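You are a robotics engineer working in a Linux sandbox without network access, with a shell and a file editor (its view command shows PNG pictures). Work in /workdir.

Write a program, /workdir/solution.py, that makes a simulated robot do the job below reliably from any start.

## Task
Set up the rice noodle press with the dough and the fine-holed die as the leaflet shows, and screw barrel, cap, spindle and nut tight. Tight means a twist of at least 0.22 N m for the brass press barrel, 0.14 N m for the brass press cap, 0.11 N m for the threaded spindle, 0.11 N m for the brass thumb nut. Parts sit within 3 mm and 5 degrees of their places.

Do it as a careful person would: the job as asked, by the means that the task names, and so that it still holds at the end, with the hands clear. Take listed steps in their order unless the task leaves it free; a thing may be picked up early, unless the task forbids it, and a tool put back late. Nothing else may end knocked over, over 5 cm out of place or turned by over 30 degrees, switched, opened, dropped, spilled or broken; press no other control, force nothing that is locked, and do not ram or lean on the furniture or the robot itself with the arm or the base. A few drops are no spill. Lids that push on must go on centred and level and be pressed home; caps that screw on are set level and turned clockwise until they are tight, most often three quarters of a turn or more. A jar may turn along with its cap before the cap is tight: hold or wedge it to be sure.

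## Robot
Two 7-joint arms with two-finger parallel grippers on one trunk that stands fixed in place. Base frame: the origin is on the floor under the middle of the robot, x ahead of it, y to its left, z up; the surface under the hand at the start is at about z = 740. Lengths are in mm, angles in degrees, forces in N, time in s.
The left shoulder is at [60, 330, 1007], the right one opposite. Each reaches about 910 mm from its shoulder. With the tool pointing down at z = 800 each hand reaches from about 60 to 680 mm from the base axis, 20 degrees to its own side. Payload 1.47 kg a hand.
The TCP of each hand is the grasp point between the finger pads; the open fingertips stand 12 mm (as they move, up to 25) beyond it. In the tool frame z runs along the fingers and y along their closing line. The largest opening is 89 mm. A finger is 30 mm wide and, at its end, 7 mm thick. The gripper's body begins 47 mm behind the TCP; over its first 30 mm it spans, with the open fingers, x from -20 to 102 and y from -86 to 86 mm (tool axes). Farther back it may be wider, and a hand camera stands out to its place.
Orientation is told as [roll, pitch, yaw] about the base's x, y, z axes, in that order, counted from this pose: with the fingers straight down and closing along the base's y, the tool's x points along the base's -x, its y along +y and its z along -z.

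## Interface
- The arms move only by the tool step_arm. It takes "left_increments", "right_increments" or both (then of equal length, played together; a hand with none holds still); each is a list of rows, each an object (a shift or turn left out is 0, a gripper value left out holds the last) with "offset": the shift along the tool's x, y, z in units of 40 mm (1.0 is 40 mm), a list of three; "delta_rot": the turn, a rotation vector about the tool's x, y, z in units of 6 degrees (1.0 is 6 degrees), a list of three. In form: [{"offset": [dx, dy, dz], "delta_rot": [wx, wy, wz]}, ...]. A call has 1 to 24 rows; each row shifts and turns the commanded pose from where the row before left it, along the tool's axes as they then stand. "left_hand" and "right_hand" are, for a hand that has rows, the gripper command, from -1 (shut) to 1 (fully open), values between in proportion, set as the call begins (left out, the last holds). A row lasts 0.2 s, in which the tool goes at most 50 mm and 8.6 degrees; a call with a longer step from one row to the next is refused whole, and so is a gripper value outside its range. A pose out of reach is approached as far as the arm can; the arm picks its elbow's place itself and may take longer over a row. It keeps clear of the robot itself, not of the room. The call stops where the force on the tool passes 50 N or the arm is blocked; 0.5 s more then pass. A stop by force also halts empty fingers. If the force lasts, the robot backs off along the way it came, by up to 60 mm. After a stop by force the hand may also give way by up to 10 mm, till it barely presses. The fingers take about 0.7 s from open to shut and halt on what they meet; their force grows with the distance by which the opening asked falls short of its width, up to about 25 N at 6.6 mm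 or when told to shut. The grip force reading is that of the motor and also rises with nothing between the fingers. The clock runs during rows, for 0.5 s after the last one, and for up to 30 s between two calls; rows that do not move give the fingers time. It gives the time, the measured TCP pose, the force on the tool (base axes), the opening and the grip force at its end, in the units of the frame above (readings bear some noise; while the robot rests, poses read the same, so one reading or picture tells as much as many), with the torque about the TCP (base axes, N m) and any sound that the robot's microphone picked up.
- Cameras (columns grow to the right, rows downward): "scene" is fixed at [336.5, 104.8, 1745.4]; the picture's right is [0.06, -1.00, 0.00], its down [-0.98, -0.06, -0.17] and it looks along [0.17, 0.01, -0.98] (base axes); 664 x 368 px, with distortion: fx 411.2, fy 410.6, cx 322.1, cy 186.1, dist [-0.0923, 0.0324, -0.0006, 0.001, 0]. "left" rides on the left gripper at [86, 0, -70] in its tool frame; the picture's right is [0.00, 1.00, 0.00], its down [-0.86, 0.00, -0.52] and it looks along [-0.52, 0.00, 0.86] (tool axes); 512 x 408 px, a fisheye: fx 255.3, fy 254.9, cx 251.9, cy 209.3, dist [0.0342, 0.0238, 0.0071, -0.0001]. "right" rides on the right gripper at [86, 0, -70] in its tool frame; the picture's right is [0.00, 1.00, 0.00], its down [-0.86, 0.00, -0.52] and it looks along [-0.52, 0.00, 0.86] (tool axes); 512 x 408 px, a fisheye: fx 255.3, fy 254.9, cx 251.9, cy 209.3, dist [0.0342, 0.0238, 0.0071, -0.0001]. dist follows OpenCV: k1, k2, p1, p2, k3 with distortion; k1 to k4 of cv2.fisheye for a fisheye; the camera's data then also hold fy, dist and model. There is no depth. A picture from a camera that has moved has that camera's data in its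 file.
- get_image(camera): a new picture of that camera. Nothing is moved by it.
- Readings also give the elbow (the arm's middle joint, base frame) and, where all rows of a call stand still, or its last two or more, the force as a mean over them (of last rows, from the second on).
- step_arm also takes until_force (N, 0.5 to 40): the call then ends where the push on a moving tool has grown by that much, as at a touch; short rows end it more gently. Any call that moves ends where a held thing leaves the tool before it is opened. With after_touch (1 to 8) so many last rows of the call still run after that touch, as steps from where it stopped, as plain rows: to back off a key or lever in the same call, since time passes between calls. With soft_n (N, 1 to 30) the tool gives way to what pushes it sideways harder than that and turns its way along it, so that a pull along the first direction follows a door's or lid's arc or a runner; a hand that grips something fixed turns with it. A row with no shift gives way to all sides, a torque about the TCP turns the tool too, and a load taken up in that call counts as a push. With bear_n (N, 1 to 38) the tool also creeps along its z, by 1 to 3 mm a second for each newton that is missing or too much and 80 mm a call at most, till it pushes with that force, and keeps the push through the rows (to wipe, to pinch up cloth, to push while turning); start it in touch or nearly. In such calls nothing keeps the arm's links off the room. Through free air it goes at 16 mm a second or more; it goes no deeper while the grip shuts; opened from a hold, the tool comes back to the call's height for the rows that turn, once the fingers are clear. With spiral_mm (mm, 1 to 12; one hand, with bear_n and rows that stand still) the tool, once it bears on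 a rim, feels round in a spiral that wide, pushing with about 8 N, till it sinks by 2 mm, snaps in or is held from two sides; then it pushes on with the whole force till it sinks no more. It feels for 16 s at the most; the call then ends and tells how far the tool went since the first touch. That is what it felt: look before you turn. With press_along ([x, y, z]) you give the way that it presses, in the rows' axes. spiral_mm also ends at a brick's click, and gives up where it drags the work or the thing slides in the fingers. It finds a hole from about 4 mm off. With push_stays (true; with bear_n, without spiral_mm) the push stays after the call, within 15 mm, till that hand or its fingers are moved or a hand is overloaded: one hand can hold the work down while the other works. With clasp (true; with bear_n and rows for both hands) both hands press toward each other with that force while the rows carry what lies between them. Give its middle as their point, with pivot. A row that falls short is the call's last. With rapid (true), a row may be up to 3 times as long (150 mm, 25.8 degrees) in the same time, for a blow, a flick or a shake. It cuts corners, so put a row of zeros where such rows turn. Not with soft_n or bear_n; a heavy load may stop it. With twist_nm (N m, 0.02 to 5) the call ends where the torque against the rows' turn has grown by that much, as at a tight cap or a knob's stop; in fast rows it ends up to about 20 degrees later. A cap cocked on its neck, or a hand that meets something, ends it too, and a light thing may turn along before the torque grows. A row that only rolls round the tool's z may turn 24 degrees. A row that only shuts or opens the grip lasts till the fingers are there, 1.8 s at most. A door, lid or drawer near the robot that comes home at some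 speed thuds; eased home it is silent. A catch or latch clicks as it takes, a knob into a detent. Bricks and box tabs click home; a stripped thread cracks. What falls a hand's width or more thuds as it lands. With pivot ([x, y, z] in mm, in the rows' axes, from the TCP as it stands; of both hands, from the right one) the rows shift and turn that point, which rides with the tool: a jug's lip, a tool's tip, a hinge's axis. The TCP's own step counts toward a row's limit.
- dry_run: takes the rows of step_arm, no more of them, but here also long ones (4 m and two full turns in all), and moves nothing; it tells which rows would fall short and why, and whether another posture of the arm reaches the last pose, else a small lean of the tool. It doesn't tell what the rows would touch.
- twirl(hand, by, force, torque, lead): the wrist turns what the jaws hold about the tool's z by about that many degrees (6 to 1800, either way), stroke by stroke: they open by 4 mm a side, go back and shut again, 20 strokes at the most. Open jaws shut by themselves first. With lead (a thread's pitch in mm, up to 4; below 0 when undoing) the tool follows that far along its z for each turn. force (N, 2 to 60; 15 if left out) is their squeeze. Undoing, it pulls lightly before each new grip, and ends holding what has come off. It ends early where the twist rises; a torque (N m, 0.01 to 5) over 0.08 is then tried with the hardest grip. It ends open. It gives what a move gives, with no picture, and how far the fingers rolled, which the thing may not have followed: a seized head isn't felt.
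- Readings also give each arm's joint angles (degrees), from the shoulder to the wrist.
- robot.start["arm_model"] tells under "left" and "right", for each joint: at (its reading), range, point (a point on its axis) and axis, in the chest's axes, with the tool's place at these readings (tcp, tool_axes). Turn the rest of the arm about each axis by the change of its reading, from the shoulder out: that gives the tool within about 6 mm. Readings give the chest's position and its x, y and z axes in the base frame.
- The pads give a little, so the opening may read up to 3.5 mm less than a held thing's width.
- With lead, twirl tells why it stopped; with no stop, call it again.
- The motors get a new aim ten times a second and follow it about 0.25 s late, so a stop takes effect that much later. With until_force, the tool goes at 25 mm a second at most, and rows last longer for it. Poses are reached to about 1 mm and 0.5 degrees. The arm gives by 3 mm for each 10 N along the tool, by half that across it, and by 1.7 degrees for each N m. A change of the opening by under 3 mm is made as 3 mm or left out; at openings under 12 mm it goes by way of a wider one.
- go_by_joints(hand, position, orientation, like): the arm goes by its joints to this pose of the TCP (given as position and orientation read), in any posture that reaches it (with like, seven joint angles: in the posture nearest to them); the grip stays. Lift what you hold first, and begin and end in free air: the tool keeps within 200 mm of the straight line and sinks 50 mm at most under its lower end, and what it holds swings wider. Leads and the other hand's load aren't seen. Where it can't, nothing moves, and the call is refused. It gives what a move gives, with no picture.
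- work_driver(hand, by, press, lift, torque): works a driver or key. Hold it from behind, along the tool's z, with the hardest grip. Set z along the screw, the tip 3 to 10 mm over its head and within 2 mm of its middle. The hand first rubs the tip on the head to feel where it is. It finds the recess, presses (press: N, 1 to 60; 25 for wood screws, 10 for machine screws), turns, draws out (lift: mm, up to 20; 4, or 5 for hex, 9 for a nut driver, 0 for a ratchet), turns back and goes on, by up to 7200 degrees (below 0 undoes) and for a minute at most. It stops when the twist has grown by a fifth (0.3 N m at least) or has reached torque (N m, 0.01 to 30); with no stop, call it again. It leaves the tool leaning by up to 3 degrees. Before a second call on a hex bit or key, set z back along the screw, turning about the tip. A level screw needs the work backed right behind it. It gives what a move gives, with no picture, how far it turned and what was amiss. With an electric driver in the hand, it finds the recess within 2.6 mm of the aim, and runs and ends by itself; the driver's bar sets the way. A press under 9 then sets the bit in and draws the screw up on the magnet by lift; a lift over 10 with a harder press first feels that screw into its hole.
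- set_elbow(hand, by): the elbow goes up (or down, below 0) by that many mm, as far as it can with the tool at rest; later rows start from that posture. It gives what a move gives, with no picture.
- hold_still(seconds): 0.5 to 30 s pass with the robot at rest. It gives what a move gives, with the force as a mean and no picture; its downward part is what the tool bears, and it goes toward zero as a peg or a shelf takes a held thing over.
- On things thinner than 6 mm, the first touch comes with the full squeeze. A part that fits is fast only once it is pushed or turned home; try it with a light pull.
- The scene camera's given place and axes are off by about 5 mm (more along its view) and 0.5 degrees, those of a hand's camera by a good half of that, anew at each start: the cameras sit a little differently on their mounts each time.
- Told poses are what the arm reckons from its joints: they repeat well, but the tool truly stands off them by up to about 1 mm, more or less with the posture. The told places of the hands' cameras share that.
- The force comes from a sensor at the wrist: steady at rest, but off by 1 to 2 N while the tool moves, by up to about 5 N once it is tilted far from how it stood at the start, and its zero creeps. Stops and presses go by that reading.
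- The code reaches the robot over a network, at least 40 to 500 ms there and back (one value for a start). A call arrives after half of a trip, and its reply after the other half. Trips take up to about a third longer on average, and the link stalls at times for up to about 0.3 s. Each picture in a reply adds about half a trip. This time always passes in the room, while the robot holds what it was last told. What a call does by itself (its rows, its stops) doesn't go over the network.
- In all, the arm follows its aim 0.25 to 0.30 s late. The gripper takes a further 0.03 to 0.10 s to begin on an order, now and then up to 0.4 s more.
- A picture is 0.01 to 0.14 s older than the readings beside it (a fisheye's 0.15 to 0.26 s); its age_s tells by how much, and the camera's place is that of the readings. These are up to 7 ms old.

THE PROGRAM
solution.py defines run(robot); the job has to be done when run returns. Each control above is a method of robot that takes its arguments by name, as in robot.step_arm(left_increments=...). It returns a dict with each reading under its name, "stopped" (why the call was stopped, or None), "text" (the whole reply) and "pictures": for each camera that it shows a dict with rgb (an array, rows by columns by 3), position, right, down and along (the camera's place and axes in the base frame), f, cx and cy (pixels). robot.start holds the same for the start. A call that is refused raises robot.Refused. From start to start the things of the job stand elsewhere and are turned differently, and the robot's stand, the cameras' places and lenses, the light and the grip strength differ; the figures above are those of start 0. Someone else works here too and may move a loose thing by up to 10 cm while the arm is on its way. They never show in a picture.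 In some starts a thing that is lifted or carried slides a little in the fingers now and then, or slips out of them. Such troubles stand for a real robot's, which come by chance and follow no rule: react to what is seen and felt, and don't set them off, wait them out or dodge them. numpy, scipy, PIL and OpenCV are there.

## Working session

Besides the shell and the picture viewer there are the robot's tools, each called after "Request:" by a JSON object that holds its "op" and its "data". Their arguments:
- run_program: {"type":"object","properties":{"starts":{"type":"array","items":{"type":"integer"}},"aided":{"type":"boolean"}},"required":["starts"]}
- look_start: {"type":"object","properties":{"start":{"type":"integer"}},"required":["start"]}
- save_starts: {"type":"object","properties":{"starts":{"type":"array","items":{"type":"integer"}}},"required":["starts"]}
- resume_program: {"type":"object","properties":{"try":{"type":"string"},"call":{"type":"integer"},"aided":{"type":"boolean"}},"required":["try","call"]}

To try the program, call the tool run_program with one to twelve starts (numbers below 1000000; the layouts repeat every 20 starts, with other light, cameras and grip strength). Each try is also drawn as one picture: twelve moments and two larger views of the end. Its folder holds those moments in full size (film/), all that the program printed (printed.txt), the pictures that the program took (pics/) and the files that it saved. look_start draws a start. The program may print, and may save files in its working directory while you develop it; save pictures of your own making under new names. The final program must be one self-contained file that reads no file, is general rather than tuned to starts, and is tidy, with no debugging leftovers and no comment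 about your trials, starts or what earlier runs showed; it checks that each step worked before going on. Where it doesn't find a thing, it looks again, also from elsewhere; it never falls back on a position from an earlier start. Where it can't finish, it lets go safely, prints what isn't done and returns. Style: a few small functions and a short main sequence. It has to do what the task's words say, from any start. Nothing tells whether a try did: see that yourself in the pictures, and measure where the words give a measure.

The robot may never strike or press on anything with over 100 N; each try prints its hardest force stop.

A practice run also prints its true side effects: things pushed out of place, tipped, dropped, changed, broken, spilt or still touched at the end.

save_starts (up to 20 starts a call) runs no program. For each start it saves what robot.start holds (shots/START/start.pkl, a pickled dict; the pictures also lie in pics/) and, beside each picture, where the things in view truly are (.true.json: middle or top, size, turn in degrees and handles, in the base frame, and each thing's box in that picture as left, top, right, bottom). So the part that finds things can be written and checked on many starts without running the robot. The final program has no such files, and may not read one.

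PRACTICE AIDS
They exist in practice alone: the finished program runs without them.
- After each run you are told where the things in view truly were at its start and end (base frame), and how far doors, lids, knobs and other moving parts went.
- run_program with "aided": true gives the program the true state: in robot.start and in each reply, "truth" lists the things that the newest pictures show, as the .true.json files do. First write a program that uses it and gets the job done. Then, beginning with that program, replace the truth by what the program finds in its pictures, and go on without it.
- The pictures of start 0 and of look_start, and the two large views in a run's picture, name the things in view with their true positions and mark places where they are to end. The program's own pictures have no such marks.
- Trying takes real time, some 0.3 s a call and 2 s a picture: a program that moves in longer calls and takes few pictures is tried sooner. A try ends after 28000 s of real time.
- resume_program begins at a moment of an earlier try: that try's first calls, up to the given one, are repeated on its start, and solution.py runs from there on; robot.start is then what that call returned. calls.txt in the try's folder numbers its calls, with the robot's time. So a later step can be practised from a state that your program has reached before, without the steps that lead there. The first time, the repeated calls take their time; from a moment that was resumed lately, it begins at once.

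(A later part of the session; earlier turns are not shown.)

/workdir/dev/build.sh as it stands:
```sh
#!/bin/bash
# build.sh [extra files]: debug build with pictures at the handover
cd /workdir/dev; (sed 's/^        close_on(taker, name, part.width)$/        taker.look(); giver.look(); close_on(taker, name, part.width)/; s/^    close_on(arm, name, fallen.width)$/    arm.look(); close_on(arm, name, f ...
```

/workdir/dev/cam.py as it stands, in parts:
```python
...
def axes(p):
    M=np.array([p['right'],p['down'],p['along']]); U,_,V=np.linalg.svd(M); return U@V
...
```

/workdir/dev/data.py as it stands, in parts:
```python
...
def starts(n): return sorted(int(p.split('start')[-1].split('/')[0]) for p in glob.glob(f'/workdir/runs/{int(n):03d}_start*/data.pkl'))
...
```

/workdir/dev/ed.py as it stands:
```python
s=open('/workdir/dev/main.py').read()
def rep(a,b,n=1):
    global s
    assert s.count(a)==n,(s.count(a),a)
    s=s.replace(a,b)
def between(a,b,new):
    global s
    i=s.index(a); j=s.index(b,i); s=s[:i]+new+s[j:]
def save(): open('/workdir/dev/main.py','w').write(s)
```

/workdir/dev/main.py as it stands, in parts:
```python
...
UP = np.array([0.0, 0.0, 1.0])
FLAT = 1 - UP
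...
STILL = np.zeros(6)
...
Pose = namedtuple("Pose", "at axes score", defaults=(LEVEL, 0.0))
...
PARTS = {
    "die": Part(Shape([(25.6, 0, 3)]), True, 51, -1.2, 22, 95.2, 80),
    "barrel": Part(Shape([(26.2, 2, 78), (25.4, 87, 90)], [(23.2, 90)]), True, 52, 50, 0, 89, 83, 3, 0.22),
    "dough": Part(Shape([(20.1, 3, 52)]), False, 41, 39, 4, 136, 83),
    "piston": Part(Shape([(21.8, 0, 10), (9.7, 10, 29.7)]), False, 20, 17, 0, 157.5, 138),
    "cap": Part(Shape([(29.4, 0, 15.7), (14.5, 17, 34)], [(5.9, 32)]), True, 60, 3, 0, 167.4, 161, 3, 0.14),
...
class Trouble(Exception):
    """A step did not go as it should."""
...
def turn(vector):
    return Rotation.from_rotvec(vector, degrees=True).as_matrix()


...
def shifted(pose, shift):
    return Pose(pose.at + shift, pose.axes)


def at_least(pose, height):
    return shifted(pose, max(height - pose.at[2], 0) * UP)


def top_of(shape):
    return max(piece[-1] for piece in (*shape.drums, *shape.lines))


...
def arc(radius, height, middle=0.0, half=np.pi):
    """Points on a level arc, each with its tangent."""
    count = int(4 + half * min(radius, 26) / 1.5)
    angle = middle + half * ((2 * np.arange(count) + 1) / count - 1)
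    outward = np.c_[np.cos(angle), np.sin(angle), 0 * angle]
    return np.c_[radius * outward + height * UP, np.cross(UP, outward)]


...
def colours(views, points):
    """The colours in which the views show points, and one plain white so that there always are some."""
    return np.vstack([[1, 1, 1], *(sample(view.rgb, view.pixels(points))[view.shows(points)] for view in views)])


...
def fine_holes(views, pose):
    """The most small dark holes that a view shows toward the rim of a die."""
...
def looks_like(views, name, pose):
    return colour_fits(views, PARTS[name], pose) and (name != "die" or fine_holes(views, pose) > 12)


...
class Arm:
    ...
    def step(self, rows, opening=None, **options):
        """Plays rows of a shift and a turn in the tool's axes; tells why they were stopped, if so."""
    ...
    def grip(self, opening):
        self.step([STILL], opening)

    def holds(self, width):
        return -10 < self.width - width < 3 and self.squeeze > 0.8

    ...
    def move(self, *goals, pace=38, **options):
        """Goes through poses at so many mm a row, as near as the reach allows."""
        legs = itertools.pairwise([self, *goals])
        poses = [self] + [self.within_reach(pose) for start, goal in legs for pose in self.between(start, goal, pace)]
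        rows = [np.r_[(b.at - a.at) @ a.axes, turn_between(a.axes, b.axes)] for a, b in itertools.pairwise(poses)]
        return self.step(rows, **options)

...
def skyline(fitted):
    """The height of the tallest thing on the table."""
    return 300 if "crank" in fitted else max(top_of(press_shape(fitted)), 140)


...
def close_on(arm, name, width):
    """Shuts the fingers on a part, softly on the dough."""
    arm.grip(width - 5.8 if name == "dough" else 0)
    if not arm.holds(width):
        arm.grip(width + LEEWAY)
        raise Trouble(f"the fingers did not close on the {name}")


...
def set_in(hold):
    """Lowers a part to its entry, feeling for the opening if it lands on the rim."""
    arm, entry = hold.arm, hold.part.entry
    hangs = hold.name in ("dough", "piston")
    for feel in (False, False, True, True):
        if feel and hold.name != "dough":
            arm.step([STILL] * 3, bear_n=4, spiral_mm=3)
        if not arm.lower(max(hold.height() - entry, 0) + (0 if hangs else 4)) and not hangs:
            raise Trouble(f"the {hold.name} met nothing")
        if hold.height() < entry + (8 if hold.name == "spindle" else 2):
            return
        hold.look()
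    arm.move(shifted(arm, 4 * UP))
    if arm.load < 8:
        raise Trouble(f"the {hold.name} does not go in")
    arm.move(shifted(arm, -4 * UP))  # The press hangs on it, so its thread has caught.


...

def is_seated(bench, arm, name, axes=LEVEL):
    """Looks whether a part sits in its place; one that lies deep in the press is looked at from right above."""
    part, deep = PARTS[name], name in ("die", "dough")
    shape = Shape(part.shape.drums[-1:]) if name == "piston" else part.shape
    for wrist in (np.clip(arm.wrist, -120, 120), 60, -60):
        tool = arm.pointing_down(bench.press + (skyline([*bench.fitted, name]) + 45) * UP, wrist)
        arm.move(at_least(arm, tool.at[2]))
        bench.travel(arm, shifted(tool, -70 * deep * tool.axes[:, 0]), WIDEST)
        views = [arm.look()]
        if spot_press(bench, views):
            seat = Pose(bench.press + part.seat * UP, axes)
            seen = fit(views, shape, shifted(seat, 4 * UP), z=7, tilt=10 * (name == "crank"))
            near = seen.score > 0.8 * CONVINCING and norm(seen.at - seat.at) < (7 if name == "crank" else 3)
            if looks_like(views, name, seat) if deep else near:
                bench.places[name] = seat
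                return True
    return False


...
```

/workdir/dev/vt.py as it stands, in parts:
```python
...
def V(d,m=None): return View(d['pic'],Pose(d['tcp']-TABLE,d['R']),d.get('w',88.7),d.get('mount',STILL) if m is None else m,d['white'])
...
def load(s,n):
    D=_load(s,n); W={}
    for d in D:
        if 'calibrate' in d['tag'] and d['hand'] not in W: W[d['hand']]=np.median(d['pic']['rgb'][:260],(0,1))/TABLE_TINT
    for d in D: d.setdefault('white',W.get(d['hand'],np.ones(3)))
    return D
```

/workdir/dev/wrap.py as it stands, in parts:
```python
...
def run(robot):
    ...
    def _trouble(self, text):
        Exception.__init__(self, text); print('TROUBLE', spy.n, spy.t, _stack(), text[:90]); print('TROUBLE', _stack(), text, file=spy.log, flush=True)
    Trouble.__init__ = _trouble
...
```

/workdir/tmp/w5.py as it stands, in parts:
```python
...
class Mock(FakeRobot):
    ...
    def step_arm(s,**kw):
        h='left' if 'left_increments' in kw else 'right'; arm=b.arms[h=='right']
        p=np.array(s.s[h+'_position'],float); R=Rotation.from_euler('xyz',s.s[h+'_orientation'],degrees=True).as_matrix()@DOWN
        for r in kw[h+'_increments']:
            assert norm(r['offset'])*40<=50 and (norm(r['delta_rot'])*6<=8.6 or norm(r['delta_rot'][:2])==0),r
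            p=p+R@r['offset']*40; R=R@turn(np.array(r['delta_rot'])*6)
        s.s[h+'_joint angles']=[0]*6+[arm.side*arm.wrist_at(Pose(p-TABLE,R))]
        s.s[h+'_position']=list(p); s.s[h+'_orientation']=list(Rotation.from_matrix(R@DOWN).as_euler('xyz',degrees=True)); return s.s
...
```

Request:
{"op": "resume_program", "data": {"try": "020_start35", "call": 143, "aided": true}}

```text
start 35: the program ran to its end; ended at 597 s after 365 calls; force stops 0; side effects: none; picture: runs/022_start35/film.png
truly, at the start (base frame, mm): three-legged press stand middle [606.0, -24.0, 787.0], turned -86.0 degrees; fine-holed die middle [381.0, -21.0, 763.0], turned 84.0 degrees; rice dough roll middle [492.0, 138.0, 771.0], turned 87.0 degrees; steel piston middle [686.0, -177.0, 755.0], turned 58.0 degrees; press crank middle [469.0, -128.0, 765.0], turned -104.0 degrees; brass press barrel middle [614.0, 151.0, 785.0], turned 101.0 degrees; brass press cap middle [561.0, -165.0, 757.0], turned 73.0 degrees; threaded spindle middle [365.0, -181.0, 796.0], turned 84.0 degrees; brass thumb nut middle [681.0, 124.0, 747.0], turned 40.0 degrees; wide-holed die middle [373.0, -103.0, 763.0], turned 84.0 degrees; tiffin spoon middle [392.0, 268.0, 811.0], turned -90.0 degrees; wooden die board middle [377.0, -57.0, 758.0], turned -96.0 degrees; tiffin fork middle [456.0, 268.0, 811.0], turned -90.0 degrees; folded blue t-shirt middle [439.0, -437.0, 771.0], turned -89.0 degrees; folded blue t-shirt middle [449.0, -432.0, 750.0], turned -91.0 degrees; star die middle [389.0, 60.0, 763.0], turned 84.0 degrees
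truly, at the end (base frame, mm): three-legged press stand middle [606.0, -24.0, 787.0], turned -86.0 degrees; rice dough roll middle [494.0, 135.0, 771.0], turned 83.0 degrees; steel piston middle [686.0, -177.0, 755.0], turned 58.0 degrees; press crank middle [469.0, -128.0, 765.0], turned -104.0 degrees; brass press barrel middle [602.0, -24.0, 868.0], turned -155.0 degrees; brass press cap middle [561.0, -165.0, 757.0], turned 73.0 degrees; threaded spindle middle [365.0, -181.0, 796.0], turned 84.0 degrees; brass thumb nut middle [681.0, 124.0, 747.0], turned 40.0 degrees; small steel saucer middle [492.0, 138.0, 745.0], turned 86.0 degrees; tiffin fork middle [456.0, 268.0, 811.0], turned -90.0 degrees; star die middle [389.0, 60.0, 763.0], turned 84.0 degrees; wooden cutlery block middle [424.0, 270.0, 758.0], turned -90.0 degrees; tiffin carrier lid middle [574.0, 260.0, 754.0], turned 90.0 degrees; tiffin spoon middle [392.0, 268.0, 811.0], turned -90.0 degrees; wooden die board middle [377.0, -57.0, 758.0], turned -96.0 degrees; sauce cup middle [484.0, 372.0, 755.0], turned 90.0 degrees
moving 34.3 36.5 36.5 36.5 35.6* 36.5*!>35.9 36.5>35.9 35.9 35.9 35.9 37.5*!>35.9 35.9 35.1 35.9
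still 34.8>36.5 35.1* 35.1* 35.1* 35.1 35.9 35.1* 35.9 35.9 36.7*!>35.6 35.9 35.1>35.9 35.9 36.7*!
from 45 34.3 35.9 35.9 35.9*! 37.5*!>35.6 35.1 35.9 34.8 35.6 36.7*! 35.9 36.7*!>35.1 35.9 36.7*!>35.6
deep 32.7>36.5 35.9 35.1 35.1* 35.9 35.6 36.5*!>35.9 35.6 34.8>36.5 35.9 35.9 35.1 35.9 35.9
turn0 37.5*!>35.9 35.9 32.4>35.9 35.9 35.9*! 35.6 35.9 35.1>36.5
turn1 34.8>37.3 35.6 35.1>35.9 35.9 36.7*!>35.1 35.9 35.9 31.6>37.5
turn2 34.8>37.5 35.9 35.1>37.5 35.9 35.1>37.5 35.9 34.8>36.7 35.1
turn3 35.6 35.9 35.9 35.6 35.9 36.7*!>35.6 35.1 35.6
```

```bash
cd /workdir; cat > solution.py <<'EOF'
import numpy as np
Z={"offset":[0,0,0],"delta_rot":[0,0,0]}
def run(robot):
    def s(rows,w=None,**k):
        r=robot.step_arm(left_increments=rows, **({'left_hand':2*w/89-1} if w else {}),**k); s.dt=r['time']-s.t; s.t=r['time']; return r
    s.t=0; z0=robot.start['left_position'][2]
    s([{"delta_rot":[0,0,1.4]}]*3)
    for w in (35.2,35.9,36.6):
        o=[]
        for i in range(16):
            W=[]
            for again in range(3):
                r=s([Z],59); s([{"offset":[0,0,(r['left_position'][2]-z0)/40]}])
                a=s([Z],w); W+=['*'*(s.dt>1.55),a['left_grip_width']]; H=[a['left_grip_width']]
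                while len(H)<7 and (len(H)<3 or np.ptp(H[-3:])>.55): H.append(s([Z])['left_grip_width'])
                W+=H[1:] if len(H)>3 else []
                if len(H)<7: break
            b=s([{"offset":[0,0,-.9]}]*1+[Z]*8); c=s([{"offset":[0,0,.1]}]*10,until_force=1.5)
            o.append(' '.join(map(str,W))+f" d{c['left_position'][2]-z0:.0f}{'!' if b['stopped'] else ''}|")
        print(w,*o)
    s([Z],59)
EOF
```

```text
(no output)
```

Request:
{"op": "resume_program", "data": {"try": "020_start35", "call": 143, "aided": true}}

```text
start 35: the program ran to its end; ended at 716 s after 381 calls; force stops 0; side effects: none; picture: runs/023_start35/film.png
truly, at the start (base frame, mm): three-legged press stand middle [606.0, -24.0, 787.0], turned -86.0 degrees; fine-holed die middle [381.0, -21.0, 763.0], turned 84.0 degrees; rice dough roll middle [492.0, 138.0, 771.0], turned 87.0 degrees; steel piston middle [686.0, -177.0, 755.0], turned 58.0 degrees; press crank middle [469.0, -128.0, 765.0], turned -104.0 degrees; brass press barrel middle [614.0, 151.0, 785.0], turned 101.0 degrees; brass press cap middle [561.0, -165.0, 757.0], turned 73.0 degrees; threaded spindle middle [365.0, -181.0, 796.0], turned 84.0 degrees; brass thumb nut middle [681.0, 124.0, 747.0], turned 40.0 degrees; wide-holed die middle [373.0, -103.0, 763.0], turned 84.0 degrees; tiffin spoon middle [392.0, 268.0, 811.0], turned -90.0 degrees; wooden die board middle [377.0, -57.0, 758.0], turned -96.0 degrees; tiffin fork middle [456.0, 268.0, 811.0], turned -90.0 degrees; folded blue t-shirt middle [439.0, -437.0, 771.0], turned -89.0 degrees; folded blue t-shirt middle [449.0, -432.0, 750.0], turned -91.0 degrees; star die middle [389.0, 60.0, 763.0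], turned 84.0 degrees
truly, at the end (base frame, mm): three-legged press stand middle [606.0, -24.0, 787.0], turned -86.0 degrees; rice dough roll middle [485.0, 148.0, 771.0], turned 91.0 degrees; steel piston middle [686.0, -177.0, 755.0], turned 58.0 degrees; press crank middle [469.0, -128.0, 765.0], turned -104.0 degrees; brass press barrel middle [602.0, -24.0, 868.0], turned -155.0 degrees; brass press cap middle [561.0, -165.0, 757.0], turned 73.0 degrees; threaded spindle middle [365.0, -181.0, 796.0], turned 84.0 degrees; brass thumb nut middle [681.0, 124.0, 747.0], turned 40.0 degrees; small steel saucer middle [492.0, 138.0, 745.0], turned 87.0 degrees; tiffin fork middle [456.0, 268.0, 811.0], turned -90.0 degrees; star die middle [389.0, 60.0, 763.0], turned 84.0 degrees; wooden cutlery block middle [424.0, 270.0, 758.0], turned -90.0 degrees; tiffin carrier lid middle [574.0, 260.0, 754.0], turned 90.0 degrees; tiffin spoon middle [392.0, 268.0, 811.0], turned -90.0 degrees; sauce cup middle [484.0, 372.0, 755.0], turned 90.0 degrees; wooden die board middle [377.0, -57.0, 758.0], turned -96.0 degrees
35.2  32.7 36.7 35.1 35.1 35.1 d-1|  35.9 d0|  35.9 d-2|  35.9 d0|  35.9 d-0|  35.1 37.5 35.6 35.6 35.6 d-0|  35.9 d-1| * 37.3 35.1 35.1 35.1 d-1|  35.6 d-0|  35.6 36.7 36.5 35.6 35.6 35.6 d-1|  35.9 d0|  34.8 d0| * 35.1 d-0|  32.4 36.5 35.9 35.6 35.6 d-0|  35.6 d-0| * 36.5 35.6 35.6 35.6 d-1|
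35.9  36.5 35.9 35.9 35.9 d-1|  35.1 36.7 36.7 38.3 35.9 35.9 35.9  36.5 d-1|  36.5 35.9 35.9 35.9 d-1| * 36.7 35.9 35.9 35.9 d-1| * 37.5 37.3 36.7 36.5 36.5 d-0|  35.9 d-1|  35.6 d-0|  36.5 35.9 35.9 35.9 d-1|  35.6 d-0|  36.5 35.9 35.9 35.9 d-1|  35.9 d-1|  36.5 35.9 35.9 35.9 d-2|  35.9 d-1|  35.9 d-1|  35.9 d-2|  36.5 35.9 35.9 35.9 d-1|
36.6  36.7 d-0|  34.0 39.2 36.5 36.5 36.5 d-1| * 37.3 d5|  36.7 d-0|  34.3 38.9 36.5 36.5 36.5 d-0|  36.7 d0|  34.3 37.3 37.3 37.3 d6|  36.7 d-0|  35.9 d-1| * 37.3 d6|  36.7 d-0| * 37.3 d4|  36.7 d-1|  36.7 d1|  35.9 d-1|  34.3 37.3 36.7 36.7 37.3 36.7 36.7  35.9 d-1|
```

```bash
cd /workdir/dev; cat > /tmp/e.py <<'EOF'
import sys; sys.path.insert(0,'/workdir/dev')
from ed import *
rep('''    def holds(self, width):''','''    def grip_softly(self, opening):
        """Closes on something soft, anew if the fingers do not come to rest at the opening."""
        for tries_left in (2, 1, 0):
            widths = []
            while len(widths) < 3 or len(widths) < 9 and np.ptp(widths[-3:]) > 0.55:
                self.grip(None if widths else opening)
                widths.append(self.width)
            if not tries_left or len(widths) < 9 and self.width < opening + 1.4:
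                return
            self.grip(opening + 12)

    def holds(self, width):''')
rep('''    arm.grip(width - 5.8 if name == "dough" else 0)
''','''    if name == "dough":
        arm.grip_softly(width - 5.8)
    else:
        arm.grip(0)
''')
rep('(0 if hangs else 4))','(0 if hangs else 9))')
save()
EOF
python /tmp/e.py; cd ..; cat > tmp/y3.py <<'EOF'
import sys; sys.path.insert(0,'/workdir/dev')
from vt import *
for run in (16,20):
  for s in starts(run):
    D=load(s,run); o=[]
    for i,d in enumerate(D):
        for name in ('die','dough'):
            if d['tag']==name+':is_seated':
                v=V(d); p=D[i+1]['press']; seat=Pose(p+PARTS[name].seat*UP)
                r,g,b=colours([v],seat.at+arc(17 if name=='die' else 13,top_of(PARTS[name].shape))[:,:3])[1:].T+.05
                o.append(f"{name} {np.percentile(1-b/g,[10,25,50,75,90])} {fine_holes([v],seat) if name=='die' else np.median(g).round(2)}")
    print(s,*o)
EOF
python tmp/y3.py
```

```text
20 die [0.48 0.51 0.53 0.55 0.56] 29 dough [0.04 0.04 0.05 0.06 0.06] 0.6
21 die [0.5  0.51 0.54 0.55 0.55] 37 dough [0.04 0.05 0.05 0.07 0.07] 0.48
22 die [0.52 0.54 0.56 0.58 0.6 ] 35 dough [0.03 0.04 0.05 0.08 0.09] 0.49
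23 die [0.46 0.51 0.53 0.55 0.57] 41 dough [0.47 0.62 0.67 0.71 0.74] 0.69 dough [0.56 0.63 0.67 0.79 0.85] 0.55 dough [0.54 0.63 0.68 0.81 0.85] 0.58 dough [0.02 0.04 0.05 0.06 0.08] 0.59
24 die [0.45 0.51 0.53 0.55 0.56] 32 dough [0.04 0.05 0.05 0.06 0.07] 0.49
25 die [0.5  0.52 0.53 0.55 0.56] 41 dough [0.05 0.06 0.07 0.09 0.1 ] 0.39
26 die [0.51 0.52 0.54 0.56 0.58] 40 dough [0.04 0.04 0.07 0.11 0.14] 0.37
27 die [0.47 0.48 0.52 0.53 0.56] 41 dough [0.06 0.07 0.07 0.08 0.09] 0.41
28 die [0.45 0.5  0.52 0.55 0.57] 41 dough [0.49 0.59 0.68 0.74 0.76] 0.63 dough [0.52 0.62 0.74 0.82 0.85] 0.61 dough [0.55 0.65 0.67 0.79 0.83] 0.61 dough [0.03 0.04 0.06 0.1  0.11] 0.38
29 die [0.51 0.52 0.54 0.56 0.57] 38 dough [0.56 0.64 0.74 0.78 0.8 ] 0.59 dough [0.57 0.69 0.74 0.8  0.82] 0.54 dough [0.53 0.66 0.73 0.79 0.81] 0.45 dough [0.54 0.62 0.71 0.75 0.8 ] 0.57 dough [0.58 0.67 0.72 0.78 0.83] 0.55 dough [0.61 0.69 0.73 0.78 0.82] 0.47 dough [0.53 0.65 0.73 0.76 0.81] 0.66 dough [0.57 0.66 0.73 0.77 0.8 ] 0.55 dough [0.48 0.68 0.73 0.8  0.82] 0.44 dough [0.62 0.66 0.73 0.78 0.81] 0.6 dough [0.52 0.65 0.71 0.77 0.79] 0.61 dough [0.53 0.66 0.73 0.8  0.82] 0.43
30 die [0.48 0.51 0.54 0.57 0.58] 39 dough [0.04 0.05 0.05 0.07 0.08] 0.53
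31 die [0.51 0.53 0.55 0.56 0.57] 33 dough [0.04 0.04 0.05 0.06 0.07] 0.59
4 die [0.53 0.53 0.54 0.56 0.58] 36 dough [0.05 0.06 0.07 0.08 0.08] 0.54
6 die [0.51 0.53 0.54 0.55 0.58] 40 dough [0.05 0.06 0.07 0.09 0.11] 0.36
10 die [0.13 0.13 0.14 0.53 0.57] 36 dough [0.12 0.15 0.43 0.55 0.63] 0.53 dough [0.08 0.14 0.24 0.44 0.65] 0.57 dough [0.13 0.2  0.45 0.57 0.65] 0.56 dough [0.07 0.13 0.36 0.62 0.66] 0.67 dough [0.13 0.16 0.52 0.6  0.67] 0.68 dough [0.1  0.14 0.4  0.54 0.63] 0.54 dough [0.1  0.12 0.39 0.64 0.67] 0.67 dough [0.11 0.14 0.48 0.61 0.66] 0.67 dough [0.06 0.13 0.4  0.63 0.66] 0.56 dough [0.08 0.12 0.41 0.64 0.66] 0.68 dough [0.13 0.15 0.48 0.62 0.69] 0.68 dough [0.12 0.13 0.41 0.62 0.65] 0.53 dough [0.13 0.13 0.51 0.61 0.64] 0.62 dough [0.12 0.16 0.49 0.65 0.71] 0.64 dough [0.08 0.13 0.42 0.6  0.69] 0.52
12 die [0.43 0.49 0.52 0.54 0.56] 23 dough [0.02 0.04 0.05 0.07 0.08] 0.52
32 die [0.47 0.49 0.53 0.55 0.55] 34 dough [0.05 0.06 0.07 0.08 0.09] 0.42
33 die [0.49 0.51 0.54 0.56 0.57] 39 dough [0.04 0.05 0.06 0.07 0.09] 0.38
34 die [0.5  0.51 0.52 0.55 0.56] 39 dough [0.01 0.03 0.05 0.06 0.08] 0.56
35 die [0.5  0.51 0.53 0.54 0.56] 40 dough [0.49 0.63 0.66 0.74 0.78] 0.6 dough [0.52 0.62 0.67 0.76 0.81] 0.54 dough [0.54 0.62 0.7  0.77 0.83] 0.48 dough [0.48 0.57 0.73 0.75 0.76] 0.61 dough [0.58 0.62 0.68 0.75 0.8 ] 0.6 dough [0.56 0.63 0.7  0.79 0.83] 0.48 dough [0.49 0.64 0.66 0.75 0.77] 0.59 dough [0.54 0.59 0.65 0.79 0.82] 0.55 dough [0.54 0.59 0.69 0.75 0.8 ] 0.52 dough [0.51 0.66 0.7  0.76 0.8 ] 0.7 dough [0.55 0.6  0.66 0.76 0.83] 0.54 dough [0.56 0.62 0.67 0.78 0.81] 0.48
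36 die [0.49 0.51 0.54 0.57 0.61] 38 dough [0.02 0.03 0.04 0.07 0.07] 0.79
37 die [0.51 0.53 0.55 0.56 0.58] 39 dough [0.49 0.64 0.7  0.74 0.75] 0.61 dough [0.47 0.64 0.69 0.75 0.82] 0.63 dough [0.53 0.67 0.74 0.78 0.8 ] 0.45 dough [0.04 0.05 0.07 0.09 0.1 ] 0.37
38 die [0.49 0.51 0.53 0.54 0.55] 39 dough [0.05 0.06 0.08 0.1  0.13] 0.35
39 die [0.48 0.51 0.54 0.56 0.57] 33 dough [0.04 0.04 0.06 0.08 0.09] 0.44
```

```bash
cd /workdir/dev; cat > /tmp/e.py <<'EOF'
import sys; sys.path.insert(0,'/workdir/dev')
from ed import *
rep('''def is_seated(bench, arm''','''def fills_press(views, part, seat):
    """Whether a part's brass, or else its white, shows all round inside the press."""
    _, green, blue = colours(views, seat.at + arc(15, top_of(part.shape))[:, :3]).T + 0.05
    low, high = np.percentile(1 - blue / green, [20, 70])
    return low > 0.3 if part.brass else high < 0.25 and len(green) > 1


def is_seated(bench, arm''')
rep('if looks_like(views, name, seat) if deep else near:','if fills_press(views, part, seat) if deep else near:')
save()
EOF
python /tmp/e.py; cat > drop2.py <<'EOF'


_line_up, _run0, _plan = line_up, run, {}
def line_up(bench, hold):
    rng, arm = _plan['rng'], hold.arm
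    if hold.name not in _plan['parts']:
        return _line_up(bench, hold)
    _plan['parts'].remove(hold.name)
    top = shifted(arm, rng.uniform(90, 150) * UP); arm.move(top)
    if rng.random() < 0.4:
        top = shifted(at_least(top, skyline(bench.fitted) + hold.offset[2] + 25), rng.uniform(0, 0.5) * (bench.press - top.at) * FLAT); arm.move(top)
    arm.move(Pose(top.at, turn(-arm.axes[:, 1] * rng.uniform(0, 10 if hold.name in ('dough', 'die', 'spindle') else 20 if hold.name == 'barrel' else 45)) @ top.axes))
    arm.move(shifted(arm, 37 * UP), opening=hold.part.width + 3); arm.step([STILL] * 5)
    raise Trouble('DROPPED')


def run(robot):
    rng = _plan['rng'] = np.random.default_rng(int(robot.start['pictures']['left']['rgb'].sum()))
    _plan['parts'] = list(rng.choice(list(PARTS), 3, replace=False))
    _run0(robot)
EOF
./build.sh drop2.py; sed -i 's/text\[:90\]/text[:60]/' wrap.py; ./build.sh drop2.py
```

```text
(no output)
```

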